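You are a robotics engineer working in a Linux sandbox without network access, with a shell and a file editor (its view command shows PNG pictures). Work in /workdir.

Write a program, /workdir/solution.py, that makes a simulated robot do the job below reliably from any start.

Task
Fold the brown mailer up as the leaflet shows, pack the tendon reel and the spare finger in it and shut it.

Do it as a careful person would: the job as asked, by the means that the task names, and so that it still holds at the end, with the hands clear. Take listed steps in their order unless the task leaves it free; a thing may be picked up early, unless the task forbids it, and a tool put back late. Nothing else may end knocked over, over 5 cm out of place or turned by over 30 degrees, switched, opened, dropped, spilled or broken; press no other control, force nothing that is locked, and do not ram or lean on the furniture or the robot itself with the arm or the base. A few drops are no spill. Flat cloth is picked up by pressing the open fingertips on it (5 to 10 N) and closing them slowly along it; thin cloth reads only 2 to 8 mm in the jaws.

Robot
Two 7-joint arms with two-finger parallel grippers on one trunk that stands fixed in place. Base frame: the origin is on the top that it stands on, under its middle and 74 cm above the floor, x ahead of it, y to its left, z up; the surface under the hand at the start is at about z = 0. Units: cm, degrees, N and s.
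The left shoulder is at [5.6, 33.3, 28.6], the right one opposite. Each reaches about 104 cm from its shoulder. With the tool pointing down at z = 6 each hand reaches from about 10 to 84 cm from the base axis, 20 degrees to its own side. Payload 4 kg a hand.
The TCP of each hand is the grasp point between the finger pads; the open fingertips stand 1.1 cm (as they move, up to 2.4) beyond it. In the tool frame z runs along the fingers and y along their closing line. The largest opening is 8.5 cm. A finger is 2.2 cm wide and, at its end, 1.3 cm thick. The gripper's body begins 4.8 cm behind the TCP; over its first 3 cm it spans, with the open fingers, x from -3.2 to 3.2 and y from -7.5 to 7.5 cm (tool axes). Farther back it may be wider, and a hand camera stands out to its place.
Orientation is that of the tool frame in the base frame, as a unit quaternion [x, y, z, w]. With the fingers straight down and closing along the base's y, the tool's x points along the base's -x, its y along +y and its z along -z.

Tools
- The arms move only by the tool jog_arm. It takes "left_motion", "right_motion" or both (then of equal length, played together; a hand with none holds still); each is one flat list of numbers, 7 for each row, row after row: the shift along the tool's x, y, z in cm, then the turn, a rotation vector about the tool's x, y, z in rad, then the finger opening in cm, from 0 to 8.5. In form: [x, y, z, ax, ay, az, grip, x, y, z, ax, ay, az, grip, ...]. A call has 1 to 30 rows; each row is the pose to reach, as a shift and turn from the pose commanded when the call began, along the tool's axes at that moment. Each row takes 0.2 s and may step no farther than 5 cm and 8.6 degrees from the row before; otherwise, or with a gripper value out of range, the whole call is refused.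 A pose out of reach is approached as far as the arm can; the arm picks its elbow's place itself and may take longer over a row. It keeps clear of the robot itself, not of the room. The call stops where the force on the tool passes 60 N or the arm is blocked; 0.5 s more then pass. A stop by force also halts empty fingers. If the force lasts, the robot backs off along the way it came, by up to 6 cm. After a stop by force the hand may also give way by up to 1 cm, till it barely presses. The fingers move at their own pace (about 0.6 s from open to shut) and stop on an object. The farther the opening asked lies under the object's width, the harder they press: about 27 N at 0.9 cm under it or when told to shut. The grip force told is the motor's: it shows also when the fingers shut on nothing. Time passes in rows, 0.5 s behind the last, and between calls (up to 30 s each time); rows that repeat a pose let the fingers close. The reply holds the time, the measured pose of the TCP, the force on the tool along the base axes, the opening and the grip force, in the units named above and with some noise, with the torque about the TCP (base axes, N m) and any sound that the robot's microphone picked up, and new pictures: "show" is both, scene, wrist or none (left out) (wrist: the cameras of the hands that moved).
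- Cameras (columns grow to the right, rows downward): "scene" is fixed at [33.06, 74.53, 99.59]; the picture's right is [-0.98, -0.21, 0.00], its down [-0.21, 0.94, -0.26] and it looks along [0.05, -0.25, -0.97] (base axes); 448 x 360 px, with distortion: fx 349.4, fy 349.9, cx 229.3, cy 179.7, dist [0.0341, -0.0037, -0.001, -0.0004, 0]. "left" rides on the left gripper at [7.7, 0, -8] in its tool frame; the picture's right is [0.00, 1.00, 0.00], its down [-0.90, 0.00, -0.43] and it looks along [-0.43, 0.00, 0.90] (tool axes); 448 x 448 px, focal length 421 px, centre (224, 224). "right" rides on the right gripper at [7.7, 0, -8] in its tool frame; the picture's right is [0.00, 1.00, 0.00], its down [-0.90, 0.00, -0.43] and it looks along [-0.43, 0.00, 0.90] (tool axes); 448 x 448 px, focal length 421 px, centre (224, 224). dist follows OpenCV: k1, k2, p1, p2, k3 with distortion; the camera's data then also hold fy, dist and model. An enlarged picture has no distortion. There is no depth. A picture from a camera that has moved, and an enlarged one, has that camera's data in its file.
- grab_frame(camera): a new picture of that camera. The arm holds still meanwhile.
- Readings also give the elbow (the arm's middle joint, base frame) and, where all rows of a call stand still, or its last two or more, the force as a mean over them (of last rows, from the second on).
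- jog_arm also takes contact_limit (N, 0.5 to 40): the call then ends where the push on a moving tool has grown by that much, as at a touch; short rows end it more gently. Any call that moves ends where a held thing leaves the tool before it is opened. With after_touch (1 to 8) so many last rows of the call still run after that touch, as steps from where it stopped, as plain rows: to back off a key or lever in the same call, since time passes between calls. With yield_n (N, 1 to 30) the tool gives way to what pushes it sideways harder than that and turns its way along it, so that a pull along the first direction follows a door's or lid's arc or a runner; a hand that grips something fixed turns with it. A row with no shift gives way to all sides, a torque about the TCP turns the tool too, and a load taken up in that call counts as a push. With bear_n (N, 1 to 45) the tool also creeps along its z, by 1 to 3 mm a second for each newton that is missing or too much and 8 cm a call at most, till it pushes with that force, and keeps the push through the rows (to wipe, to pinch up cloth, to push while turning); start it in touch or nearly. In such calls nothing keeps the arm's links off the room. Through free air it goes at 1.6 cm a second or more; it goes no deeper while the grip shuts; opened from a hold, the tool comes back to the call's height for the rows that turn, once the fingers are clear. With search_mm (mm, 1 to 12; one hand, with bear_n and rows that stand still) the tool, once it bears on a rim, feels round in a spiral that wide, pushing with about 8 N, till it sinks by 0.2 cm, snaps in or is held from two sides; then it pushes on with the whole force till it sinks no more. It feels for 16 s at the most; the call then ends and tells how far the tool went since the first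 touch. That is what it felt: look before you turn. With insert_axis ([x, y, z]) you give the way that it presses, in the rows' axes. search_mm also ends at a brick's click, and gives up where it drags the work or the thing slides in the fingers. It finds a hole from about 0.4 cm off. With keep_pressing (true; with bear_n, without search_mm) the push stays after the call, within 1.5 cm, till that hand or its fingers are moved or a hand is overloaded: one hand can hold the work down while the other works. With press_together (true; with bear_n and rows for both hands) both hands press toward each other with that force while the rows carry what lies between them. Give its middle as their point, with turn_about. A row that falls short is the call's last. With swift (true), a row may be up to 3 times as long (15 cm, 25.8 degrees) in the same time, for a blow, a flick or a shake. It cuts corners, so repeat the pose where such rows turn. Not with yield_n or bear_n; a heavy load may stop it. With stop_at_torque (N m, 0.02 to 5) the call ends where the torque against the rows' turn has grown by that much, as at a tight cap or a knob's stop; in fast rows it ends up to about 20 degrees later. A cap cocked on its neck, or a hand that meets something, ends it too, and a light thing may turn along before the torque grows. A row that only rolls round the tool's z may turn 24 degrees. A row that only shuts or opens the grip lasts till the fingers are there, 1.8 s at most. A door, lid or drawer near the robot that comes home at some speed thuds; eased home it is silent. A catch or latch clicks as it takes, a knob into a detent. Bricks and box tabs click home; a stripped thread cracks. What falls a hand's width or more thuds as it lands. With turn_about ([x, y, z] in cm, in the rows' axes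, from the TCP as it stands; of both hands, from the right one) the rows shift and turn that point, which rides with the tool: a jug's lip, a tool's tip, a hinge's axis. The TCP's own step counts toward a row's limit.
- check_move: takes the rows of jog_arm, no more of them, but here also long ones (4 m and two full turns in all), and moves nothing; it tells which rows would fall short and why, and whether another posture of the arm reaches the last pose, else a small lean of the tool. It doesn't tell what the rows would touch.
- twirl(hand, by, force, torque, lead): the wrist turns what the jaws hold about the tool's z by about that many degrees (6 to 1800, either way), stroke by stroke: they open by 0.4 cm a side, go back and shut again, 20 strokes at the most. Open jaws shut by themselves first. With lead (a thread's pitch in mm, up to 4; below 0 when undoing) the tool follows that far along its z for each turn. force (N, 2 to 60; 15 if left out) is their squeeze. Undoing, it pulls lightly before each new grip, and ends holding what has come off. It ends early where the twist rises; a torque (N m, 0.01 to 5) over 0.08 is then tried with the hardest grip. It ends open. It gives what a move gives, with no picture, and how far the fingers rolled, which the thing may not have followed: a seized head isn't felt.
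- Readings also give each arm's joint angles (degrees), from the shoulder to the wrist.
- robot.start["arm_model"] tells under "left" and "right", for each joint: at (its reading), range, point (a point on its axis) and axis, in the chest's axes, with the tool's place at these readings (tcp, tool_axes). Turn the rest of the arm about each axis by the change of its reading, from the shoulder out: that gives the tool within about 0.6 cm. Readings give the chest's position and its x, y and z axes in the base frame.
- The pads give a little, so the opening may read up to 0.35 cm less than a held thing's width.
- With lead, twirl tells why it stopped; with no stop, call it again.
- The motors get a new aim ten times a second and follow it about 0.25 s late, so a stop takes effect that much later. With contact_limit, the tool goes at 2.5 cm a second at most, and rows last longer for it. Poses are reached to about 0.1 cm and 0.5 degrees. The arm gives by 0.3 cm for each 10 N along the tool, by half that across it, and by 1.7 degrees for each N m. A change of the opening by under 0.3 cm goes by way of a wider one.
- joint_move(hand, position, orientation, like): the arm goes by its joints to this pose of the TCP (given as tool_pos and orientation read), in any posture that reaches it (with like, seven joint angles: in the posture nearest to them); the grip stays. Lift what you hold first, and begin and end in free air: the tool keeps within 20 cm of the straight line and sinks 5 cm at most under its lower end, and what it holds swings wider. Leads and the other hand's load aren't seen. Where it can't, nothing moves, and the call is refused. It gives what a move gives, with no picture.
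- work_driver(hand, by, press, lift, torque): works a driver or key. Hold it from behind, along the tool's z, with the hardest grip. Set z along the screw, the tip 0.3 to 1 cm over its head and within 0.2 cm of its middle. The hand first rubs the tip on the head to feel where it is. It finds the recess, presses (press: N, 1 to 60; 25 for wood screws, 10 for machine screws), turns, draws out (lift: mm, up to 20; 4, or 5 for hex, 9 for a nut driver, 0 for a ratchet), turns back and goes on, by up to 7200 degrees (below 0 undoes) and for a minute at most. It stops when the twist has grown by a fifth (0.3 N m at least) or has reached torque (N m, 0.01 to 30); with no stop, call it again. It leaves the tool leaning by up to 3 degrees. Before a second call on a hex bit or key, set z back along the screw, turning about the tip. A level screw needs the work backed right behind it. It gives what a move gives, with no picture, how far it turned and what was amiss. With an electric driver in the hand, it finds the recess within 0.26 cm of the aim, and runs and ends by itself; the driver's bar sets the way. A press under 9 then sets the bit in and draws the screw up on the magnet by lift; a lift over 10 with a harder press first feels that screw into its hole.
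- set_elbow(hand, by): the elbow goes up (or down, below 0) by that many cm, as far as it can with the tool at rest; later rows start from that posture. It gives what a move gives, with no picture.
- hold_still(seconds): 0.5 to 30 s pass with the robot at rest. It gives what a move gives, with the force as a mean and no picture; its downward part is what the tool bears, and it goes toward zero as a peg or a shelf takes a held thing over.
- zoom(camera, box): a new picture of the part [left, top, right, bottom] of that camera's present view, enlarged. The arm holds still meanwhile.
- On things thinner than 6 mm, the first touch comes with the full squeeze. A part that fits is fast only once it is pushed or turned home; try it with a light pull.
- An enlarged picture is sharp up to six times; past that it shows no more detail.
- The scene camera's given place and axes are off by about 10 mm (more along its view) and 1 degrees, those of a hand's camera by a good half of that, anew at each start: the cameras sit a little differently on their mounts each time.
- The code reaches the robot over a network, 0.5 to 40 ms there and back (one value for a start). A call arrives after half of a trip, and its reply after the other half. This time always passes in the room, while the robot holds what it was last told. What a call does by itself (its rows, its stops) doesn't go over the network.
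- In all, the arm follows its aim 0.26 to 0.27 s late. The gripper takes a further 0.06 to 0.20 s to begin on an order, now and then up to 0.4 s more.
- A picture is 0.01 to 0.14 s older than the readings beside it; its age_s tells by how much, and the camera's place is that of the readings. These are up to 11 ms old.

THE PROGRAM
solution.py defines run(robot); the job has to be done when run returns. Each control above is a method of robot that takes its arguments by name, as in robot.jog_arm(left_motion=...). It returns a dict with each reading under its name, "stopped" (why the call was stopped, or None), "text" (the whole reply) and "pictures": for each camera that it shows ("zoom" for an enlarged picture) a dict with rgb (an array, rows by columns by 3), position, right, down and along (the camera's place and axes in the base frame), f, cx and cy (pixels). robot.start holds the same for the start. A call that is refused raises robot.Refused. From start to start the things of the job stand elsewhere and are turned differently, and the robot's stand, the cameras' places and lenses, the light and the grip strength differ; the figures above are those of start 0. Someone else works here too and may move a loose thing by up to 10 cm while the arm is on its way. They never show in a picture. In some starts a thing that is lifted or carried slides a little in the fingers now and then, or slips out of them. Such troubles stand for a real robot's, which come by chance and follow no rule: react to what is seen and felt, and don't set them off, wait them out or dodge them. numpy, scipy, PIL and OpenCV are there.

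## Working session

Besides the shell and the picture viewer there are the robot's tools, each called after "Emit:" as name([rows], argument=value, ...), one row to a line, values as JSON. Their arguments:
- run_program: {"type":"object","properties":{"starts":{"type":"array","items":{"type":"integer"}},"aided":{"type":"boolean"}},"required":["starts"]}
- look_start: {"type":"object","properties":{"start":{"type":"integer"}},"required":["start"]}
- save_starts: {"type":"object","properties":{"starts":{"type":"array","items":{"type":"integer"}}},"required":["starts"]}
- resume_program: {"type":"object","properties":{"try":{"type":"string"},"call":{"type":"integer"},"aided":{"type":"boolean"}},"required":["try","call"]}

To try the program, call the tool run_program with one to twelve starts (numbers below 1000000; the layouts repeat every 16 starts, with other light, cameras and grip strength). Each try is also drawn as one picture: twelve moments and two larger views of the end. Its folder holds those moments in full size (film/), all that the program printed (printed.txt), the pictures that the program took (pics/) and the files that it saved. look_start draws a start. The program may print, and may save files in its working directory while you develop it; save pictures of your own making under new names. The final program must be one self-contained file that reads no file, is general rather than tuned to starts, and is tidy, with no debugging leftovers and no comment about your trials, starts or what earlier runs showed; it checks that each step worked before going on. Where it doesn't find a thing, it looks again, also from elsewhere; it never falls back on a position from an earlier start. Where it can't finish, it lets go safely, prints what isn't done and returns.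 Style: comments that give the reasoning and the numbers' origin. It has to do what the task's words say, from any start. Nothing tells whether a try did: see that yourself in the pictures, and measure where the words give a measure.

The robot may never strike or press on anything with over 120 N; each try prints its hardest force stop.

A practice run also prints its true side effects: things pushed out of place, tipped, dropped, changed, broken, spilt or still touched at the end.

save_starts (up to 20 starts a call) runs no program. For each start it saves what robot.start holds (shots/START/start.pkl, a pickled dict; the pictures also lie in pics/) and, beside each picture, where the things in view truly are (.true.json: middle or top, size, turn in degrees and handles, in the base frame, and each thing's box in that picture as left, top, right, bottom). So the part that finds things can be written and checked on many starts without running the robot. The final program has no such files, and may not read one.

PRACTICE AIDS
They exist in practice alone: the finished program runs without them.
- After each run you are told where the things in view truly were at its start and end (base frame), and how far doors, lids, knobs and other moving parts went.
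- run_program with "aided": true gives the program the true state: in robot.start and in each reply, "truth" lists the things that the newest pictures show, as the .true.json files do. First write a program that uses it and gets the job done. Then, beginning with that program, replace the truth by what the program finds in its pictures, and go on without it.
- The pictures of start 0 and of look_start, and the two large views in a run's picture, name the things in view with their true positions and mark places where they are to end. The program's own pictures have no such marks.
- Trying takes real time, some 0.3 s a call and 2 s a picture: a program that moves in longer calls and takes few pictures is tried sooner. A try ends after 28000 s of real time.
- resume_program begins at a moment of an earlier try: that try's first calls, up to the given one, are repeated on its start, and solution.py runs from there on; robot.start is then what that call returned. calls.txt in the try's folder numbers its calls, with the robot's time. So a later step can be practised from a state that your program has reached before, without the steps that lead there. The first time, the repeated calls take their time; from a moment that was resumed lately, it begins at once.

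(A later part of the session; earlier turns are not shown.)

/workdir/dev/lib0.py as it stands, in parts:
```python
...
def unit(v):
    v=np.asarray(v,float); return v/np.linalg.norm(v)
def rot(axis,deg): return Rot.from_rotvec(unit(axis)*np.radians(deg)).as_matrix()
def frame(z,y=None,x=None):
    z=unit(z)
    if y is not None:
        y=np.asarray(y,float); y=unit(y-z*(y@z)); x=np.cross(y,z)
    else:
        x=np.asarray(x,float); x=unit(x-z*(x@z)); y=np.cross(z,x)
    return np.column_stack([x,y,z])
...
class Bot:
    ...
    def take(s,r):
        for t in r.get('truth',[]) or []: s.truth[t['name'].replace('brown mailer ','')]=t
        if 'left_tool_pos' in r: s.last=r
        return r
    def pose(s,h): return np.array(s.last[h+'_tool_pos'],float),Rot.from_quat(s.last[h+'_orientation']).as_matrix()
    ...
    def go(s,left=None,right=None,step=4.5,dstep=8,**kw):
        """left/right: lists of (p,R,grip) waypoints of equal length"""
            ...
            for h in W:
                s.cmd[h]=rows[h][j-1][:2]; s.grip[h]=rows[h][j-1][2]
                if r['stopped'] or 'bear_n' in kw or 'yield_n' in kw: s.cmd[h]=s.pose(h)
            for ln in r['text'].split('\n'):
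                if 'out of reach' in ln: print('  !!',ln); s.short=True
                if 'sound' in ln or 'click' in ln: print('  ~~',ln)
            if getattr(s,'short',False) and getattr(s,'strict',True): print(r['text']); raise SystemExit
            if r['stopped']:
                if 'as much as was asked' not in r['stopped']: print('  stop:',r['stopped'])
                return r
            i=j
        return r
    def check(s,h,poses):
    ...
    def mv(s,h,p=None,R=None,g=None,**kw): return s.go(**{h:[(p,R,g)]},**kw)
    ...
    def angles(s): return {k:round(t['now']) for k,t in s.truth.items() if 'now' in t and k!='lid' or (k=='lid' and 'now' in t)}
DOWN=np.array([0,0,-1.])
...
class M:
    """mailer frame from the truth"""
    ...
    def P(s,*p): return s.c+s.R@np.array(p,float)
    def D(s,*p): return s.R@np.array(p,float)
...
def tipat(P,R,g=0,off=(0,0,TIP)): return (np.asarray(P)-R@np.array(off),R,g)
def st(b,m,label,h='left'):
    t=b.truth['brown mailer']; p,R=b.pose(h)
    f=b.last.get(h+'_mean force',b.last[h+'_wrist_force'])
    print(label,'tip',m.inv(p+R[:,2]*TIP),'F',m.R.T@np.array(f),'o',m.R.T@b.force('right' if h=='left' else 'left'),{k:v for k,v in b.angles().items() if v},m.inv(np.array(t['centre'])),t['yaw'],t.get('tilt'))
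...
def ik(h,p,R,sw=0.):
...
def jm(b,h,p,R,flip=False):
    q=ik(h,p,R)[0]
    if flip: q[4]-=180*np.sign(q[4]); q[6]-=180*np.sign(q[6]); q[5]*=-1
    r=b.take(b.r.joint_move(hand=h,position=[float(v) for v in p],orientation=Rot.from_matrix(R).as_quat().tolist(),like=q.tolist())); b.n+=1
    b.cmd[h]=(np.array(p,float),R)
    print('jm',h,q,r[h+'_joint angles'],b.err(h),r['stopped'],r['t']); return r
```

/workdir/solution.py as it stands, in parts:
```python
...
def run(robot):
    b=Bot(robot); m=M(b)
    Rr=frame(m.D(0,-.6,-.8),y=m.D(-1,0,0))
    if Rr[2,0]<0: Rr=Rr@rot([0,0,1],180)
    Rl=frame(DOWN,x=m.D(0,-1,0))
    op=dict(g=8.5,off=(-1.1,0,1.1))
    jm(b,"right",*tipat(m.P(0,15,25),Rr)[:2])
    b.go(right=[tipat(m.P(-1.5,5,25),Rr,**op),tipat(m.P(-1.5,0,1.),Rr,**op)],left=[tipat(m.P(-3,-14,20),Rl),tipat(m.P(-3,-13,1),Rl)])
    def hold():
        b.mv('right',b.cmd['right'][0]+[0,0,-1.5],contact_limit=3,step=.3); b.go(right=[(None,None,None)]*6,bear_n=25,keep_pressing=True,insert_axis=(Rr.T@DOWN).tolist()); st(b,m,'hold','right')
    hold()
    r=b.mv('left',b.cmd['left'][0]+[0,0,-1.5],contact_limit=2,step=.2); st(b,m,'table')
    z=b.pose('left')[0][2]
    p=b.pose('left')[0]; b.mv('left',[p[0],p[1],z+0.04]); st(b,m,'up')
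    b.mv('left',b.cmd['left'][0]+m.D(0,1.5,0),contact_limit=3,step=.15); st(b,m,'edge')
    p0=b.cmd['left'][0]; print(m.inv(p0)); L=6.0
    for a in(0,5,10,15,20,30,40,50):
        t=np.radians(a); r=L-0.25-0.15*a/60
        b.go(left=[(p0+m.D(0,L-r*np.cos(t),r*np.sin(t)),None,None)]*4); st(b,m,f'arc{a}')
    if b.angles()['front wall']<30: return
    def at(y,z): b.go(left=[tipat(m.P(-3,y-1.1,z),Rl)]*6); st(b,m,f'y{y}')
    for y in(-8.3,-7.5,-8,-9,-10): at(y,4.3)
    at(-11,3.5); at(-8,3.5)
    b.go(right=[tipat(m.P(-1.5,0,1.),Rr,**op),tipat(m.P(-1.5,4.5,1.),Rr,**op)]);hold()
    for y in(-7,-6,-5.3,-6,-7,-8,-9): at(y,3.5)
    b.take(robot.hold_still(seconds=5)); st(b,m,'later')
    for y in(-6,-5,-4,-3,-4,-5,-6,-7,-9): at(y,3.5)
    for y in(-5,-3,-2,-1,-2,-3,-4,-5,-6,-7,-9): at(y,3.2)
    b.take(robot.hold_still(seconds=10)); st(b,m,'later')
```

```bash
cd /workdir; cat > dev/e3.py <<'E'
def run(robot):
    b=Bot(robot); m=M(b)
    Rr=frame(m.D(0,-.6,-.8),y=m.D(-1,0,0))
    if Rr[2,0]<0: Rr=Rr@rot([0,0,1],180)
    Rl=frame(DOWN,x=m.D(0,-1,0))
    op=dict(g=8.5,off=(-1.1,0,1.1))
    jm(b,"right",*tipat(m.P(0,15,25),Rr)[:2])
    b.go(right=[tipat(m.P(-1.5,5,25),Rr,**op),tipat(m.P(-1.5,2,1.),Rr,**op)],left=[tipat(m.P(-3,-14,20),Rl),tipat(m.P(-3,-13,1),Rl)])
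    def hold():
        b.mv('right',b.cmd['right'][0]+[0,0,-1.5],contact_limit=3,step=.3); b.go(right=[(None,None,None)]*6,bear_n=25,keep_pressing=True); st(b,m,'hold','right')
    hold(); m=M(b)
    r=b.mv('left',b.cmd['left'][0]+[0,0,-1.5],contact_limit=2,step=.2)
    z=b.pose('left')[0][2]
    p=b.pose('left')[0]; b.mv('left',[p[0],p[1],z+0.04])
    b.mv('left',b.cmd['left'][0]+m.D(0,1.5,0),contact_limit=3,step=.15); st(b,m,'edge')
    p0=b.cmd['left'][0]; L=6.1
    def arc(a):
        t=np.radians(a); r=L-0.25
        return (p0+m.D(0,L-r*np.cos(t),r*np.sin(t)),None,None)
    b.go(left=[arc(a) for a in(0,0,3,6,10,15,20,25,30,35,40,45,50,55,60)]);st(b,m,'60')
    b.go(left=[arc(a) for a in(65,70,75)]);st(b,m,'75')
    def face(a,r=4.8):
        t=np.radians(a); return tipat(m.P(-3,-5.1-r*np.cos(t)-.15*np.sin(t)-1.1,.1+r*np.sin(t)-.15*np.cos(t)),Rl)
    b.go(left=[arc(80),arc(82)]);st(b,m,'82')
    b.go(left=[(b.cmd['left'][0]+[0,0,-1.2],None,None)],step=.4);st(b,m,'down')
    b.go(left=[face(90)]*5);st(b,m,'90')
    b.go(left=[face(70),face(50),face(35)]);st(b,m,'rel')
    b.take(robot.hold_still(seconds=5)); st(b,m,'later')
    b.mv('right',b.cmd['right'][0]+[0,0,3]); b.go(right=[tipat(m.P(-1.5,7,3.),Rr,**op),tipat(m.P(-1.5,7,1.),Rr,**op)]);hold(); m=M(b)
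    for top,wait in((105,0),(120,0),(120,5),(135,0),(150,0),(165,0),(178,0)):
        b.go(left=[face(a) for a in range(60,top,8)]+[face(top)]*5);st(b,m,f'top{top}')
        if wait: b.take(robot.hold_still(seconds=wait)); st(b,m,'held')
        b.go(left=[face(a) for a in range(top,top-25,-8)]+[face(top-24)]*4);st(b,m,'  -24')
        b.go(left=[face(a) for a in range(top-24,45,-8)]+[face(45)]*2);st(b,m,'  rel')
    b.take(robot.hold_still(seconds=20)); st(b,m,'later')
E
./mk dev/lib0.py dev/e3.py
```

```text
(no output)
```

Emit:
run_program(starts=[4], aided=true)

```text
start 4: the program ran to its end; ended at 125 s after 41 calls; force stops 0; side effects: wh mailer back is still touched; picture: runs/014_start4/film.png
truly, at the start (base frame, cm): brown mailer middle [29.5, 40.4, 0.1], turned 173.0 degrees; tendon reel middle [62.4, 61.5, 0.9], turned -93.0 degrees; brown mailer inside top [29.4, 40.0, 0.3], turned 173.0 degrees; spare finger middle [40.8, 59.9, 1.0], turned 36.0 degrees; brown mailer tuck flap middle [26.6, 16.7, 0.1], turned to -0.0 degrees (shut 90.0, open 0.0); brown mailer left lid wing middle [37.4, 23.1, 0.1], turned to 0.0 degrees (shut 90.0, open 0.0); brown mailer lid middle [27.5, 24.3, 0.1], turned to -0.0 degrees (shut 90.0, open 0.0); brown mailer left front ear middle [41.0, 47.0, 0.1], turned to -0.0 degrees (shut 90.0, open 0.0); brown mailer left back ear middle [39.1, 31.1, 0.1], turned to 0.0 degrees (shut 90.0, open 0.0); brown mailer front wall middle [30.4, 48.4, 0.1], turned to 0.0 degrees (shut 90.0, open 0.0); brown mailer left outer wall middle [41.1, 38.9, 0.1], turned to -0.0 degrees (shut 90.0, open 0.0); brown mailer left wall top middle [44.4, 38.6, 0.1], turned to -0.0 degrees (shut 90.0, open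 0.0); brown mailer back wall middle [28.5, 32.3, 0.1], turned to -0.0 degrees (shut 90.0, open 0.0); brown mailer left inner wall middle [47.6, 38.2, 0.1], turned to -0.0 degrees (shut 90.0, open 0.0); brown mailer right lid wing middle [17.6, 25.5, 0.1], turned to 0.0 degrees (shut 90.0, open 0.0); brown mailer right front ear middle [19.8, 49.6, 0.1], turned to -0.0 degrees (shut 90.0, open 0.0)
truly, at the end (base frame, cm): brown mailer middle [30.3, 43.9, 0.1], turned 173.0 degrees; tendon reel middle [62.4, 61.5, 0.9], turned -93.0 degrees; brown mailer inside top [30.3, 43.5, 0.3], turned 173.0 degrees; spare finger middle [40.8, 59.9, 1.0], turned 36.0 degrees; brown mailer back wall middle [29.3, 35.8, 0.1], turned to 0.0 degrees (shut 90.0, open 0.0); brown mailer front wall middle [31.4, 51.9, 0.1], turned to 0.1 degrees (shut 90.0, open 0.0); brown mailer left back ear middle [39.9, 34.6, 0.1], turned to 0.6 degrees (shut 90.0, open 0.0); brown mailer left front ear middle [41.9, 50.4, 0.1], turned to 0.2 degrees (shut 90.0, open 0.0); brown mailer lid middle [28.2, 27.9, 0.1], turned to 0.1 degrees (shut 90.0, open 0.0); brown mailer right back ear middle [18.7, 37.3, 0.1], turned to 0.5 degrees (shut 90.0, open 0.0); brown mailer left outer wall middle [42.0, 42.4, 0.1], turned to 0.1 degrees (shut 90.0, open 0.0); brown mailer left lid wing middle [38.1, 26.5, 0.1], turned to 0.2 degrees (shut 90.0, open 0.0); brown mailer right front ear middle [20.8, 53.2, 0.1], turned to 0.2 degrees (shut 90.0, open 0.0); brown mailer right lid wing middle [18.4, 29.1, 0.1], turned to 0.3 degrees (shut 90.0, open 0.0); brown mailer right outer wall middle [18.7, 45.4, 0.1], turned to 0.1 degrees (shut 90.0, open 0.0); brown mailer left wall top middle [45.3, 41.9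, 0.1], turned to -0.0 degrees (shut 90.0, open 0.0)
truly, parts that move: brown mailer tuck flap turns from 90 (shut) to 0 (open) degrees: -0 at the start, -0 to -0 on the way, -0 at the end; brown mailer left lid wing turns from 90 (shut) to 0 (open) degrees: 0 at the start, 0 to 0.2 on the way, 0.2 at the end; brown mailer lid turns from 90 (shut) to 0 (open) degrees: -0 at the start, -0 to 0.1 on the way, 0.1 at the end; brown mailer left front ear turns from 90 (shut) to 0 (open) degrees: -0 at the start, -0 to 0.2 on the way, 0.2 at the end; brown mailer left back ear turns from 90 (shut) to 0 (open) degrees: 0 at the start, 0 to 0.6 on the way, 0.6 at the end; brown mailer front wall turns from 90 (shut) to 0 (open) degrees: 0 at the start, 0 to 0.2 on the way, 0.1 at the end; brown mailer left outer wall turns from 90 (shut) to 0 (open) degrees: -0 at the start, -0 to 0.2 on the way, 0.1 at the end; brown mailer left wall top turns from 90 (shut) to 0 (open) degrees: -0 at the start, -0 to -0 on the way, -0 at the end
t back ear': 1} [-0.06 -0.31  0.1 ] 172.0 0
top120 tip [-2.96 -3.92  4.36] F [0.34 0.07 0.06] o [ 1.18  8.14 24.5 ] {'left back ear': 1} [-0.06 -0.31  0.1 ] 173.0 0
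  -24 tip [-2.98 -5.82  4.94] F [ 0.09  0.   -0.1 ] o [ 0.39  8.03 23.9 ] {'left back ear': 1} [-0.06 -0.31  0.1 ] 173.0 0
  rel tip [-2.96 -9.69  3.39] F [ 0.2   0.73 -0.6 ] o [ 0.16  7.49 23.8 ] {'left back ear': 1} [-0.04 -0.41  0.1 ] 173.0 0
top120 tip [-2.92 -3.96  4.3 ] F [-0.1  -0.   -0.18] o [ 0.81  7.89 23.9 ] {'left back ear': 1} [-0.04 -0.41  0.1 ] 173.0 0
held tip [-2.92 -3.96  4.3 ] F [-0.04  0.08 -0.03] o [ 1.05  6.21 23.1 ] {'left back ear': 1} [-0.04 -0.41  0.1 ] 173.0 0
  -24 tip [-2.98 -5.82  4.88] F [0.08 0.02 0.1 ] o [ 1.    8.72 25.9 ] {'left back ear': 1} [-0.04 -0.41  0.1 ] 173.0 0
  rel tip [-2.96 -9.79  3.39] F [-0.03  0.2  -0.2 ] o [ 1.39  8.07 25.2 ] {'left back ear': 1} [-0.04 -0.41  0.1 ] 173.0 0
top135 tip [-2.94 -2.98  3.63] F [-0.37 -0.12  0.06] o [ 0.35  6.82 25.5 ] {'left back ear': 1} [-0.04 -0.41  0.1 ] 173.0 0
  -24 tip [-2.89 -4.68  4.62] F [-0.02 -0.13 -0.28] o [ 0.58  8.06 25.1 ] {'left back ear': 1} [-0.04 -0.41  0.1 ] 173.0 0
  rel tip [-2.99 -9.7   3.35] F [ 0.51 -0.03 -0.1 ] o [ 1.33  7.05 24.9 ] {'left back ear': 1} [-0.04 -0.41  0.1 ] 173.0 0
top150 tip [-2.92 -2.12  2.58] F [ 0.15  0.07 -0.22] o [ 1.15  6.93 24.9 ] {'left back ear': 1} [-0.03 -0.51  0.1 ] 173.0 0
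  -24 tip [-2.91 -3.48  4.01] F [-0.22 -0.06 -0.06] o [ 1.4   6.56 23.7 ] {'left back ear': 1} [-0.03 -0.51  0.1 ] 173.0 0
  rel tip [-2.93 -9.68  3.39] F [ 0.47  0.27 -0.3 ] o [ 1.82  6.42 23.8 ] {'left back ear': 1} [-0.03 -0.51  0.1 ] 173.0 0
top165 tip [-2.97 -1.6   1.46] F [ 0.3   0.12 -0.01] o [ 1.81  6.52 23.9 ] {'left back ear': 1} [-0.03 -0.51  0.1 ] 173.0 0
  -24 tip [-2.97 -2.55  3.25] F [-0.03  0.13  0.15] o [ 0.77  7.48 24.3 ] {'left back ear': 1} [-0.03 -0.51  0.1 ] 173.0 0
  rel tip [-2.95 -9.69  3.38] F [-0.54  0.23  0.7 ] o [ 1.06  7.52 24.4 ] {'left back ear': 1} [-0.03 -0.51  0.1 ] 173.0 0
top178 tip [-2.97 -1.4   0.43] F [-0.01 -0.15  0.15] o [ 0.82  7.08 24.8 ] {'left back ear': 1} [-0.03 -0.51  0.1 ] 173.0 0
  -24 tip [-2.99 -1.9   2.4 ] F [-0.12 -0.07  0.17] o [ 0.95  6.9  24.6 ] {'left back ear': 1} [-0.03 -0.51  0.1 ] 173.0 0
  rel tip [-2.98 -9.71  3.27] F [0.4  0.06 0.7 ] o [ 1.69  7.41 24.9 ] {'left back ear': 1} [-0.02 -0.61  0.1 ] 173.0 0
later tip [-2.98 -9.71  3.29] F [-0.09  0.09 -0.06] o [ 0.61  6.45 25.2 ] {'left back ear': 1} [-0.02 -0.61  0.1 ] 173.0 0
```

```bash
cd /workdir; head -n 18 runs/014_start4/printed.txt | cut -c1-150
```

```text
jm right [ 63.54  22.36   0.    97.85 -26.17  26.94  39.44] [62.7, 22.4, -0.9, 97.7, -25.1, 26.9, 38.8] (array([ 0.05, -0.01,  0.02]), array([-0.04, -
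hold tip [-1.67 -1.26 -0.26] F [ 0.38  5.08 12.98] o [ 1.03 -0.18  0.2 ] {} [-0.15 -1.23  0.1 ] 173.0 0
edge tip [ -2.84 -10.38   0.31] F [-0.25  0.37  0.3 ] o [ 0.18  9.19 23.  ] {} [-0.05 -0.41  0.1 ] 173.0 0
60 tip [-2.83 -7.21  5.32] F [-0.57  0.53  0.5 ] o [ 0.5   8.22 24.3 ] {} [-0.05 -0.41  0.1 ] 173.0 0
75 tip [-2.8  -5.72  5.9 ] F [-0.63  1.03  0.5 ] o [ 1.07  7.69 22.7 ] {} [-0.05 -0.41  0.1 ] 173.0 0
82 tip [-2.83 -5.09  6.08] F [ 0.62 -0.13 -0.2 ] o [-0.01  9.07 22.2 ] {} [-0.05 -0.41  0.1 ] 173.0 0
down tip [-2.88 -5.07  5.03] F [-0.58 -0.17  3.8 ] o [ 0.52  9.74 23.2 ] {} [-0.05 -0.41  0.1 ] 173.0 0
90 tip [-3.01 -6.36  4.92] F [-0.   -0.15  0.13] o [ 0.6   9.85 25.  ] {} [-0.04 -0.51  0.1 ] 173.0 0
rel tip [ -2.95 -10.21   2.7 ] F [-0.37 -1.05  0.1 ] o [ 1.41  9.85 25.  ] {} [-0.04 -0.51  0.1 ] 173.0 0
later tip [ -2.96 -10.21   2.71] F [ 0.17 -0.12 -0.01] o [ 0.88  9.28 23.8 ] {} [-0.04 -0.51  0.1 ] 173.0 0
  stop: stopped in row 1 (right hand): the held thing left the tool; the commanded pose is now the measured one
hold tip [-1.63  3.81 -0.24] F [ 0.64  5.06 13.62] o [ 0.77 -0.51  0.3 ] {'left back ear': 1} [-0.19 -1.74  0.1 ] 172.0 0
top105 tip [-2.98 -5.13  4.77] F [-0.28  0.49  0.09] o [ 0.52  9.26 24.9 ] {'left back ear': 1} [-0.06 -0.31  0.1 ] 172.0 0
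  -24 tip [-2.97 -7.14  4.79] F [ 0.09 -0.18 -0.27] o [ 1.07  8.94 23.9 ] {'left back ear': 1} [-0.06 -0.31  0.1 ] 172.0 0
  rel tip [-2.91 -9.67  3.35] F [-0.48 -0.17  1.  ] o [ 0.19  8.71 23.4 ] {'left back ear': 1} [-0.06 -0.31  0.1 ] 172.0 0
top120 tip [-2.96 -3.92  4.36] F [0.34 0.07 0.06] o [ 1.18  8.14 24.5 ] {'left back ear': 1} [-0.06 -0.31  0.1 ] 173.0 0
  -24 tip [-2.98 -5.82  4.94] F [ 0.09  0.   -0.1 ] o [ 0.39  8.03 23.9 ] {'left back ear': 1} [-0.06 -0.31  0.1 ] 173.0 0
  rel tip [-2.96 -9.69  3.39] F [ 0.2   0.73 -0.6 ] o [ 0.16  7.49 23.8 ] {'left back ear': 1} [-0.04 -0.41  0.1 ] 173.0 0
```

```bash
cd /workdir; python3 - <<'E'
s=open('dev/lib0.py').read()
s=s.replace("""                if 'as much as was asked' not in r['stopped']: print('  stop:',r['stopped'])
""","""                if 'as much as was asked' not in r['stopped']: print('  stop:',r['stopped'])
                if 'held thing left' in r['stopped']:
                    return s.go(**{h:rows[h][j-1:] for h in W},step=step,dstep=dstep,**kw)
""")
open('dev/lib0.py','w').write(s)
s=open('dev/e3.py').read()
s=s.replace("keep_pressing=True)","keep_pressing=True,insert_axis=(Rr.T@DOWN).tolist())").replace("(None,None,None)]*6","(None,None,None)]*10")
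s=s.replace("m.P(-1.5,2,1.)","m.P(-1.5,0,1.)").replace("st(b,m,'60')","st(b,m,'60'); assert b.angles()['front wall']>40")
open('dev/e3.py','w').write(s)
E
./mk dev/lib0.py dev/e3.py
```

```text
(no output)
```

Emit:
run_program(starts=[4], aided=true)

```text
start 4: the program crashed; ended at 22 s after 8 calls; force stops 0; side effects: wh mailer is still touched; picture: runs/015_start4/film.png
truly, at the start (base frame, cm): brown mailer middle [29.5, 40.4, 0.1], turned 173.0 degrees; tendon reel middle [62.4, 61.5, 0.9], turned -93.0 degrees; brown mailer inside top [29.4, 40.0, 0.3], turned 173.0 degrees; spare finger middle [40.8, 59.9, 1.0], turned 36.0 degrees; brown mailer tuck flap middle [26.6, 16.7, 0.1], turned to -0.0 degrees (shut 90.0, open 0.0); brown mailer left lid wing middle [37.4, 23.1, 0.1], turned to 0.0 degrees (shut 90.0, open 0.0); brown mailer lid middle [27.5, 24.3, 0.1], turned to -0.0 degrees (shut 90.0, open 0.0); brown mailer left front ear middle [41.0, 47.0, 0.1], turned to -0.0 degrees (shut 90.0, open 0.0); brown mailer left back ear middle [39.1, 31.1, 0.1], turned to 0.0 degrees (shut 90.0, open 0.0); brown mailer front wall middle [30.4, 48.4, 0.1], turned to 0.0 degrees (shut 90.0, open 0.0); brown mailer left outer wall middle [41.1, 38.9, 0.1], turned to -0.0 degrees (shut 90.0, open 0.0); brown mailer left wall top middle [44.4, 38.6, 0.1], turned to -0.0 degrees (shut 90.0, open 0.0); brown mailer back wall middle [28.5, 32.3, 0.1], turned to -0.0 degrees (shut 90.0, open 0.0); brown mailer left inner wall middle [47.6, 38.2, 0.1], turned to -0.0 degrees (shut 90.0, open 0.0); brown mailer right lid wing middle [17.6, 25.5, 0.1], turned to 0.0 degrees (shut 90.0, open 0.0); brown mailer right front ear middle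 [19.8, 49.6, 0.1], turned to -0.0 degrees (shut 90.0, open 0.0)
truly, at the end (base frame, cm): brown mailer middle [29.6, 40.7, 0.1], turned 173.0 degrees; tendon reel middle [62.4, 61.5, 0.9], turned -93.0 degrees; brown mailer inside top [29.5, 40.3, 0.3], turned 173.0 degrees; spare finger middle [40.8, 59.9, 1.0], turned 36.0 degrees; brown mailer front wall middle [30.5, 48.7, 0.1], turned to 0.0 degrees (shut 90.0, open 0.0); brown mailer back wall middle [28.6, 32.6, 0.1], turned to 0.0 degrees (shut 90.0, open 0.0); brown mailer left outer wall middle [41.2, 39.3, 0.1], turned to 0.0 degrees (shut 90.0, open 0.0); brown mailer left front ear middle [41.1, 47.3, 0.1], turned to 0.0 degrees (shut 90.0, open 0.0); brown mailer left back ear middle [39.2, 31.5, 0.1], turned to 0.0 degrees (shut 90.0, open 0.0); brown mailer right outer wall middle [17.9, 42.1, 0.1], turned to 0.1 degrees (shut 90.0, open 0.0); brown mailer left wall top middle [44.5, 38.9, 0.1], turned to -0.0 degrees (shut 90.0, open 0.0); brown mailer right front ear middle [19.9, 49.9, 0.1], turned to 0.0 degrees (shut 90.0, open 0.0); brown mailer right back ear middle [18.0, 34.0, 0.1], turned to 0.1 degrees (shut 90.0, open 0.0); brown mailer right wall top middle [14.6, 42.5, 0.1], turned to -0.0 degrees (shut 90.0, open 0.0); brown mailer lid middle [27.6, 24.6, 0.1], turned to 0.0 degrees (shut 90.0, open 0.0); brown mailer left inner wall middle [47.7, 38.5, 0.1], turned to -0.0 degrees (shut 90.0, open 0.0)
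truly, parts that move: brown mailer tuck flap turns from 90 (shut) to 0 (open) degrees: -0 at the start, -0 to -0 on the way, -0 at the end; brown mailer left lid wing turns from 90 (shut) to 0 (open) degrees: 0 at the start, 0 to 0 on the way, 0 at the end; brown mailer lid turns from 90 (shut) to 0 (open) degrees: -0 at the start, -0 to -0 on the way, 0 at the end; brown mailer left front ear turns from 90 (shut) to 0 (open) degrees: -0 at the start, -0 to -0 on the way, 0 at the end; brown mailer left back ear turns from 90 (shut) to 0 (open) degrees: 0 at the start, 0 to 0 on the way, 0 at the end; brown mailer front wall turns from 90 (shut) to 0 (open) degrees: 0 at the start, 0 to 0.1 on the way, 0 at the end; brown mailer left outer wall turns from 90 (shut) to 0 (open) degrees: -0 at the start, -0 to -0 on the way, 0 at the end; brown mailer left wall top turns from 90 (shut) to 0 (open) degrees: -0 at the start, -0 to -0 on the way, -0 at the end
jm right [ 63.54  22.36   0.    97.85 -26.17  26.94  39.44] [62.7, 22.4, -0.9, 97.7, -25.1, 26.9, 38.8] (array([ 0.05, -0.01,  0.02]), array([-0.04, -0.23, -0.  ])) None 5.2
hold tip [-1.5  -2.09 -0.21] F [ 1.54  7.47 19.99] o [-0.41  0.05 -0.3 ] {} [-0.06 -0.31  0.1 ] 173.0 0
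edge tip [ -2.98 -12.26   0.04] F [-0.42 -0.66  0.6 ] o [ 1.69  9.17 25.3 ] {} [0.  0.  0.1] 173.0 0
60 tip [-2.89 -9.08  5.07] F [-0.3  -0.04 -0.2 ] o [ 1.79  9.19 25.1 ] {} [0.  0.  0.1] 173.0 0
Traceback (most recent call last):
  File "solution.py", line 142, in run
    b.go(left=[arc(a) for a in(0,0,3,6,10,15,20,25,30,35,40,45,50,55,60)]);st(b,m,'60'); assert b.angles()['front wall']>40
                                                                                                ^^^^^^^^^^^^^^^^^^^^^^^^^^^
AssertionError
```

```bash
cd /workdir; head -n 18 runs/015_start4/printed.txt | cut -c1-150
```

```text
jm right [ 63.54  22.36   0.    97.85 -26.17  26.94  39.44] [62.7, 22.4, -0.9, 97.7, -25.1, 26.9, 38.8] (array([ 0.05, -0.01,  0.02]), array([-0.04, -
hold tip [-1.5  -2.09 -0.21] F [ 1.54  7.47 19.99] o [-0.41  0.05 -0.3 ] {} [-0.06 -0.31  0.1 ] 173.0 0
edge tip [ -2.98 -12.26   0.04] F [-0.42 -0.66  0.6 ] o [ 1.69  9.17 25.3 ] {} [0.  0.  0.1] 173.0 0
60 tip [-2.89 -9.08  5.07] F [-0.3  -0.04 -0.2 ] o [ 1.79  9.19 25.1 ] {} [0.  0.  0.1] 173.0 0
Traceback (most recent call last):
  File "solution.py", line 142, in run
    b.go(left=[arc(a) for a in(0,0,3,6,10,15,20,25,30,35,40,45,50,55,60)]);st(b,m,'60'); assert b.angles()['front wall']>40
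                                                                                                ^^^^^^^^^^^^^^^^^^^^^^^^^^^
AssertionError
```

```bash
cd /workdir; sed -i 's/r=L-0.25/r=L-0.6/; s/for a in(0,0,3,6/for a in(0,0,0,0,3,6/; s/z+0.04/z+0.02/' dev/e3.py; ./mk dev/lib0.py dev/e3.py
```

```text
(no output)
```

Emit:
run_program(starts=[4], aided=true)

```text
start 4: the program ran to its end; ended at 127 s after 41 calls; force stops 0; side effects: wh mailer back is still touched; picture: runs/016_start4/film.png
truly, at the start (base frame, cm): brown mailer middle [29.5, 40.4, 0.1], turned 173.0 degrees; tendon reel middle [62.4, 61.5, 0.9], turned -93.0 degrees; brown mailer inside top [29.4, 40.0, 0.3], turned 173.0 degrees; spare finger middle [40.8, 59.9, 1.0], turned 36.0 degrees; brown mailer tuck flap middle [26.6, 16.7, 0.1], turned to -0.0 degrees (shut 90.0, open 0.0); brown mailer left lid wing middle [37.4, 23.1, 0.1], turned to 0.0 degrees (shut 90.0, open 0.0); brown mailer lid middle [27.5, 24.3, 0.1], turned to -0.0 degrees (shut 90.0, open 0.0); brown mailer left front ear middle [41.0, 47.0, 0.1], turned to -0.0 degrees (shut 90.0, open 0.0); brown mailer left back ear middle [39.1, 31.1, 0.1], turned to 0.0 degrees (shut 90.0, open 0.0); brown mailer front wall middle [30.4, 48.4, 0.1], turned to 0.0 degrees (shut 90.0, open 0.0); brown mailer left outer wall middle [41.1, 38.9, 0.1], turned to -0.0 degrees (shut 90.0, open 0.0); brown mailer left wall top middle [44.4, 38.6, 0.1], turned to -0.0 degrees (shut 90.0, open 0.0); brown mailer back wall middle [28.5, 32.3, 0.1], turned to -0.0 degrees (shut 90.0, open 0.0); brown mailer left inner wall middle [47.6, 38.2, 0.1], turned to -0.0 degrees (shut 90.0, open 0.0); brown mailer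 right lid wing middle [17.6, 25.5, 0.1], turned to 0.0 degrees (shut 90.0, open 0.0); brown mailer right front ear middle [19.8, 49.6, 0.1], turned to -0.0 degrees (shut 90.0, open 0.0)
truly, at the end (base frame, cm): brown mailer middle [29.7, 40.7, 0.1], turned 173.0 degrees; tendon reel middle [62.4, 61.5, 0.9], turned -93.0 degrees; brown mailer inside top [29.6, 40.3, 0.3], turned 173.0 degrees; spare finger middle [40.8, 59.9, 1.0], turned 36.0 degrees; brown mailer back wall middle [28.6, 32.6, 0.1], turned to 0.0 degrees (shut 90.0, open 0.0); brown mailer front wall middle [30.3, 45.7, 3.1], turned to 92.6 degrees (shut 90.0, open 0.0); brown mailer left front ear middle [40.6, 45.8, 3.1], turned to -37.2 degrees (shut 90.0, open 0.0); brown mailer left back ear middle [39.2, 31.5, 0.1], turned to 0.1 degrees (shut 90.0, open 0.0); brown mailer lid middle [27.6, 24.7, 0.1], turned to 0.0 degrees (shut 90.0, open 0.0); brown mailer right back ear middle [18.1, 34.1, 0.1], turned to 0.2 degrees (shut 90.0, open 0.0); brown mailer left outer wall middle [41.3, 39.3, 0.1], turned to 0.1 degrees (shut 90.0, open 0.0); brown mailer left lid wing middle [37.5, 23.4, 0.1], turned to 0.1 degrees (shut 90.0, open 0.0); brown mailer right front ear middle [20.3, 48.3, 3.1], turned to -37.2 degrees (shut 90.0, open 0.0); brown mailer right lid wing middle [17.8, 25.9, 0.1], turned to 0.1 degrees (shut 90.0, open 0.0); brown mailer right outer wall middle [18.0, 42.2, 0.1], turned to 0.0 degrees (shut 90.0, open 0.0); brown mailer left wall top middle [44.6, 38.9, 0.1], turned to -0.0 degrees (shut 90.0, open 0.0)
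truly, parts that move: brown mailer tuck flap turns from 90 (shut) to 0 (open) degrees: -0 at the start, -0 to -0 on the way, -0 at the end; brown mailer left lid wing turns from 90 (shut) to 0 (open) degrees: 0 at the start, 0 to 0.1 on the way, 0.1 at the end; brown mailer lid turns from 90 (shut) to 0 (open) degrees: -0 at the start, -0 to -0 on the way, 0 at the end; brown mailer left front ear turns from 90 (shut) to 0 (open) degrees: -0 at the start, -74 to -0 on the way, -37.2 at the end; brown mailer left back ear turns from 90 (shut) to 0 (open) degrees: 0 at the start, 0 to 0.1 on the way, 0.1 at the end; brown mailer front wall turns from 90 (shut) to 0 (open) degrees: 0 at the start, 0 to 165 on the way, 92.6 at the end; brown mailer left outer wall turns from 90 (shut) to 0 (open) degrees: -0 at the start, -0 to 0.1 on the way, 0.1 at the end; brown mailer left wall top turns from 90 (shut) to 0 (open) degrees: -0 at the start, -0 to -0 on the way, -0 at the end
 3
held tip [-3.12 -3.93  4.35] F [-0.56 -2.01  0.54] o [ 2.65  8.79 24.  ] {'front wall': 121, 'back wall': 3} [ 0.01 -0.1   0.4 ] 173.0 3
  -24 tip [-3.12 -5.83  4.87] F [-0.5  -1.32  0.5 ] o [ 2.11  7.41 24.2 ] {'front wall': 96, 'back wall': 1} [ 0.01 -0.1   0.3 ] 173.0 1
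  rel tip [-3.11 -9.73  3.35] F [0.91 0.01 0.5 ] o [ 1.61  6.55 24.1 ] {'front wall': 70, 'back wall': 1} [ 0.01 -0.1   0.2 ] 173.0 1
top135 tip [-3.11 -2.92  3.68] F [-0.49 -2.34  0.9 ] o [ 1.54  8.75 22.6 ] {'front wall': 136, 'back wall': 2} [ 0.01 -0.1   0.3 ] 173.0 2
  -24 tip [-3.05 -4.65  4.69] F [ 0.16 -1.29  0.74] o [ 1.84  7.98 23.7 ] {'front wall': 112, 'back wall': 1} [ 0.01 -0.1   0.2 ] 173.0 1
  rel tip [-3.08 -9.67  3.41] F [-0.36 -0.35  0.7 ] o [ 2.34  8.04 24.3 ] {'front wall': 76} [ 0.01 -0.1   0.1 ] 173.0 0
top150 tip [-3.07 -2.48  2.86] F [  2.8  -10.32   7.87] o [ 1.73  8.07 25.4 ] {'left front ear': -13, 'front wall': 146, 'right front ear': -13} [ 0.01 -0.1   0.1 ] 173.0 0
  -24 tip [-2.99 -3.51  4.08] F [ 0.09 -0.68  1.08] o [ 1.52  8.15 24.5 ] {'left front ear': -2, 'front wall': 127, 'right front ear': -2} [ 0.01 -0.1   0.1 ] 173.0 0
  rel tip [-3.09 -9.71  3.39] F [ 0.16 -0.48  0.2 ] o [ 1.32  8.12 24.6 ] {'left front ear': -2, 'front wall': 82, 'right front ear': -2} [ 0.01 -0.1   0.1 ] 173.0 0
top165 tip [-3.12 -2.19  2.37] F [  6.64 -13.82  27.3 ] o [ 0.83  9.67 25.4 ] {'left front ear': -28, 'front wall': 153, 'right front ear': -28} [ 0.01 -0.1   0.1 ] 173.0 0
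  -24 tip [-3.1  -2.54  3.31] F [-0.02 -0.78  1.13] o [ 1.57  7.75 25.2 ] {'left front ear': -15, 'front wall': 141, 'right front ear': -15} [ 0.01 -0.1   0.1 ] 173.0 0
  rel tip [-3.06 -9.71  3.3 ] F [-0.54 -1.38  0.1 ] o [ 1.39  7.53 24.1 ] {'left front ear': -13, 'front wall': 87, 'right front ear': -13} [ 0.02 -0.2   0.1 ] 173.0 0
top178 tip [-3.12 -1.73  1.42] F [ 6.23 -9.28 32.06] o [ 1.31  7.41 24.1 ] {'left front ear': -74, 'front wall': 165, 'right front ear': -74} [ 0.02 -0.2   0.1 ] 173.0 0
  -24 tip [-3.11 -1.92  2.41] F [ 0.77 -0.36  2.09] o [ 0.5   6.61 24.5 ] {'left front ear': -53, 'front wall': 154, 'right front ear': -53} [ 0.02 -0.2   0.1 ] 173.0 0
  rel tip [-3.07 -9.67  3.37] F [-0.3  -0.04 -0.2 ] o [ 0.95  7.07 24.8 ] {'left front ear': -37, 'front wall': 93, 'right front ear': -37} [ 0.02 -0.2   0.1 ] 173.0 0
later tip [-3.07 -9.67  3.38] F [ 0.01 -0.01  0.03] o [ 1.28  6.   24.2 ] {'left front ear': -37, 'front wall': 93, 'right front ear': -37} [-0.07 -0.21  0.1 ] 173.0 0
```

```bash
cd /workdir; head -n 18 runs/016_start4/printed.txt | cut -c1-150
```

```text
jm right [ 63.54  22.36   0.    97.85 -26.17  26.94  39.44] [63.1, 22.4, -0.3, 97.9, -26.4, 26.9, 40.2] (array([ 0.01, -0.04, -0.04]), array([ 0.05, -
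hold tip [-1.57 -2.15 -0.2 ] F [ 1.07  7.44 19.84] o [-0.44 -0.56 -0.1 ] {} [-0.06 -0.31  0.1 ] 173.0 0
edge tip [ -2.88 -12.28   0.04] F [ 0.48 -0.65 -0.5 ] o [ 1.47  8.54 25.2 ] {'front wall': 1} [0.  0.  0.1] 173.0 0
60 tip [-2.97 -9.13  4.85] F [-2.   -2.56  0.7 ] o [ 0.17  8.48 24.6 ] {'front wall': 62} [0.  0.  0.1] 173.0 0
75 tip [-3.   -7.65  5.33] F [-0.79 -1.81 -0.2 ] o [ 2.04  9.62 24.5 ] {'front wall': 78} [0.  0.  0.1] 173.0 0
82 tip [-3.   -6.93  5.45] F [ 0.11 -1.7  -0.1 ] o [ 0.79  8.36 24.9 ] {'front wall': 85} [0.  0.  0.1] 173.0 0
down tip [-3.01 -6.94  4.38] F [ 0.24 -2.79  0.9 ] o [ 2.28  9.35 25.1 ] {'front wall': 84} [0.  0.  0.1] 173.0 0
90 tip [-3.03 -6.48  4.77] F [ 0.55 -7.24 -2.68] o [ 1.92 10.61 24.4 ] {'front wall': 89} [0.  0.  0.1] 173.0 0
rel tip [ -3.09 -10.2    2.69] F [ 0.38 -0.66 -0.7 ] o [ 0.27  8.5  24.4 ] {'front wall': 50} [0.  0.  0.1] 173.0 0
later tip [ -3.08 -10.2    2.72] F [-0.24 -0.62 -0.05] o [ 2.29  7.64 24.4 ] {'front wall': 50} [0.  0.  0.1] 173.0 0
hold tip [-1.51  5.59 -0.26] F [ 1.99  8.67 21.36] o [ 0.08 -1.5   1.2 ] {'front wall': 47} [-0.02  0.2   0.1 ] 173.0 0
top105 tip [-3.11 -5.18  4.85] F [-0.35 -2.68  0.98] o [ 3.27  9.47 24.9 ] {'front wall': 102, 'back wall': 3} [0.  0.  0.4] 173.0 3
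  -24 tip [-3.04 -7.04  4.83] F [ 0.72 -0.81  0.23] o [ 2.12  9.03 25.4 ] {'front wall': 80, 'back wall': 3} [0.  0.  0.4] 173.0 3
  rel tip [-3.06 -9.67  3.33] F [-0.11 -0.72 -1.3 ] o [ 2.05  9.52 24.2 ] {'front wall': 56} [0.  0.  0.1] 173.0 0
top120 tip [-3.1  -3.98  4.38] F [ 0.2  -2.41  0.68] o [ 2.69  9.3  24.1 ] {'front wall': 120, 'back wall': 4} [0.  0.  0.5] 173.0 4
  -24 tip [-3.07 -5.84  4.92] F [-0.63 -1.37  0.12] o [ 1.33  8.83 25.1 ] {'front wall': 94, 'back wall': 3} [0.  0.  0.4] 173.0 3
  rel tip [-3.06 -9.65  3.37] F [ 0.36  0.35 -0.7 ] o [ 2.36  9.46 24.3 ] {'front wall': 62} [ 0.01 -0.1   0.2 ] 173.0 0
top120 tip [-3.12 -3.93  4.35] F [-0.17 -2.32  0.7 ] o [ 1.17  8.51 23.9 ] {'front wall': 121, 'back wall': 3} [ 0.01 -0.1   0.4 ] 173.0 3
```

```bash
cd /workdir
cat > dev/e5.py <<'E'
import pickle
def run(robot):
    b=Bot(robot); m=M(b); D={}
    def snap(n,cam,box=None):
        p=b.snap(n,cam,box); D[n]=(p,b.pose('left'),b.pose('right'),b.last['left_joint angles'],b.last['right_joint angles'])
    def look(h,C,T,up):
        z=unit(np.array(T)-C); Rc=frame(z,x=up); R=Rc@rot([0,1,0],25.5); return np.array(C)-R@np.array([7.7,0,-8]),R
    # blank from above
    for i,(x,y) in enumerate([(-10,0),(0,17),(0,5)]):
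        T=m.P(x,y,0); C=T+[0,0,28 if i<2 else 48]
        jm(b,'left',*look('left',C,T,[1,0.3,0])) if i==0 else b.mv('left',*look('left',C,T,[1,0.3,0]))
        snap(f'b{i}','left')
    D['truth']=b.truth
    jm(b,'left',[36,42,14],frame(DOWN,x=[1,0,0]))
    jm(b,'right',*look('right',[36,-3,26.],[36,42,26],[0,0,1]))
    snap('g0','right'); snap('g1','right',[150,200,300,350])
    b.go(left=[(None,None,0)]*3); snap('g1c','right',[150,200,300,350])
    b.mv('left',None,frame(DOWN,x=[0,-1,0])); snap('g2','right'); snap('g3','right',[150,200,300,350])
    b.go(left=[(None,None,8.5)]*3); snap('g4','right',[150,200,300,350])
    b.go(left=[(None,None,4.5)]*3); snap('g5','right',[150,200,300,350])
    jm(b,'right',[36,-25,30],frame(DOWN,x=[1,0,0]))
    jm(b,'left',*look('left',[22,55,30.],[0,0,18],[0,0,1]));snap('m0','left')
    pickle.dump(D,open('D.pkl','wb'))
E
./mk dev/lib0.py dev/e5.py
```

```text
(no output)
```

Emit:
run_program(starts=[15], aided=true)

```text
start 15: the program crashed; ended at 22 s after 8 calls; force stops 0; side effects: none; picture: runs/017_start15/film.png
truly, at the start (base frame, cm): brown mailer middle [28.1, 41.9, 0.1], turned -109.0 degrees; tendon reel middle [53.7, 51.0, 0.9], turned 12.0 degrees; brown mailer inside top [28.5, 41.7, 0.3], turned -109.0 degrees; spare finger middle [45.7, 66.3, 1.0], turned 177.0 degrees; brown mailer left back ear middle [39.0, 49.4, 0.1], turned to 0.0 degrees (shut 90.0, open 0.0); brown mailer left lid wing middle [46.6, 46.1, 0.1], turned to 0.0 degrees (shut 90.0, open 0.0); brown mailer left inner wall middle [33.9, 59.2, 0.1], turned to -0.0 degrees (shut 90.0, open 0.0); brown mailer left wall top middle [32.9, 56.1, 0.1], turned to -0.0 degrees (shut 90.0, open 0.0); brown mailer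 right lid wing middle [40.3, 27.3, 0.1], turned to 0.0 degrees (shut 90.0, open 0.0); brown mailer left outer wall middle [31.8, 53.0, 0.1], turned to -0.0 degrees (shut 90.0, open 0.0); leaflet middle [61.9, 21.8, 13.3], turned -141.0 degrees; brown mailer right back ear middle [32.2, 29.2, 0.1], turned to 0.0 degrees (shut 90.0, open 0.0); brown mailer right inner wall middle [22.2, 24.5, 0.1], turned to -0.0 degrees (shut 90.0, open 0.0); brown mailer back wall middle [35.8, 39.3, 0.1], turned to -0.0 degrees (shut 90.0, open 0.0); brown mailer lid middle [43.4, 36.7, 0.1], turned to -0.0 degrees (shut 90.0, open 0.0); brown mailer right wall top middle [23.3, 27.6, 0.1], turned to -0.0 degrees (shut 90.0, open 0.0)
truly, at the end (base frame, cm): brown mailer middle [28.1, 41.9, 0.1], turned -109.0 degrees; tendon reel middle [53.7, 51.0, 0.9], turned 12.0 degrees; brown mailer inside top [28.5, 41.7, 0.3], turned -109.0 degrees; spare finger middle [45.7, 66.3, 1.0], turned 177.0 degrees; brown mailer back wall middle [35.8, 39.3, 0.1], turned to -0.0 degrees (shut 90.0, open 0.0); brown mailer left back ear middle [39.0, 49.4, 0.1], turned to 0.0 degrees (shut 90.0, open 0.0); brown mailer lid middle [43.4, 36.7, 0.1], turned to -0.0 degrees (shut 90.0, open 0.0); brown mailer left lid wing middle [46.6, 46.1, 0.1], turned to 0.0 degrees (shut 90.0, open 0.0); brown mailer left outer wall middle [31.8, 53.0, 0.1], turned to -0.0 degrees (shut 90.0, open 0.0); brown mailer right back ear middle [32.2, 29.2, 0.1], turned to 0.0 degrees (shut 90.0, open 0.0); brown mailer left wall top middle [32.9, 56.1, 0.1], turned to -0.0 degrees (shut 90.0, open 0.0); brown mailer right lid wing middle [40.3, 27.3, 0.1], turned to 0.0 degrees (shut 90.0, open 0.0); brown mailer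 front wall middle [20.4, 44.5, 0.1], turned to 0.0 degrees (shut 90.0, open 0.0); brown mailer right outer wall middle [24.3, 30.7, 0.1], turned to -0.0 degrees (shut 90.0, open 0.0); brown mailer tuck flap middle [50.7, 34.3, 0.1], turned to -0.0 degrees (shut 90.0, open 0.0); brown mailer left inner wall middle [33.9, 59.2, 0.1], turned to -0.0 degrees (shut 90.0, open 0.0)
truly, parts that move: brown mailer left back ear turns from 90 (shut) to 0 (open) degrees: 0 at the start, 0 to 0 on the way, 0 at the end; brown mailer left lid wing turns from 90 (shut) to 0 (open) degrees: 0 at the start, 0 to 0 on the way, 0 at the end; brown mailer left inner wall turns from 90 (shut) to 0 (open) degrees: -0 at the start, -0 to -0 on the way, -0 at the end; brown mailer left wall top turns from 90 (shut) to 0 (open) degrees: -0 at the start, -0 to -0 on the way, -0 at the end; brown mailer right lid wing turns from 90 (shut) to 0 (open) degrees: 0 at the start, 0 to 0 on the way, 0 at the end; brown mailer left outer wall turns from 90 (shut) to 0 (open) degrees: -0 at the start, -0 to -0 on the way, -0 at the end; brown mailer right back ear turns from 90 (shut) to 0 (open) degrees: 0 at the start, 0 to 0 on the way, 0 at the end; brown mailer right inner wall turns from 90 (shut) to 0 (open) degrees: -0 at the start, -0 to -0 on the way, -0 at the end
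jm left [-55.66  -3.3   -0.   146.57 -44.92  22.54  78.77] [-145.0, -13.4, -72.9, 144.7, -59.4, 39.4, 101.6] (array([0.06, 0.07, 0.09]), array([-0.16,  0.02,  0.13])) None 12.8
jm left [-16.7   15.5   -0.   124.8    0.    39.71  16.7 ] [-18.3, 15.4, -1.8, 124.9, 0.9, 39.4, 15.9] (array([0.01, 0.01, 0.  ]), array([ 0.23, -0.23,  0.  ])) None 22.1
Traceback (most recent call last):
  File "solution.py", line 137, in run
    jm(b,'right',*look('right',[36,-3,26.],[36,42,26],[0,0,1]))
    ~~^^^^^^^^^^^^^^^^^^^^^^^^^^^^^^^^^^^^^^^^^^^^^^^^^^^^^^^^^
  File "solution.py", line 120, in jm
    r=b.take(b.r.joint_move(hand=h,position=[float(v) for v in p],orientation=Rot.from_matrix(R).as_quat().tolist(),like=q.tolist())); b.n+=1
             ~~~~~~~~~~~~~~^^^^^^^^^^^^^^^^^^^^^^^^^^^^^^^^^^^^^^^^^^^^^^^^^^^^^^^^^^^^^^^^^^^^^^^^^^^^^^^^^^^^^^^^^^^^^^^^^^^^^^^^^
Refused: it found no way there; nothing moved
```

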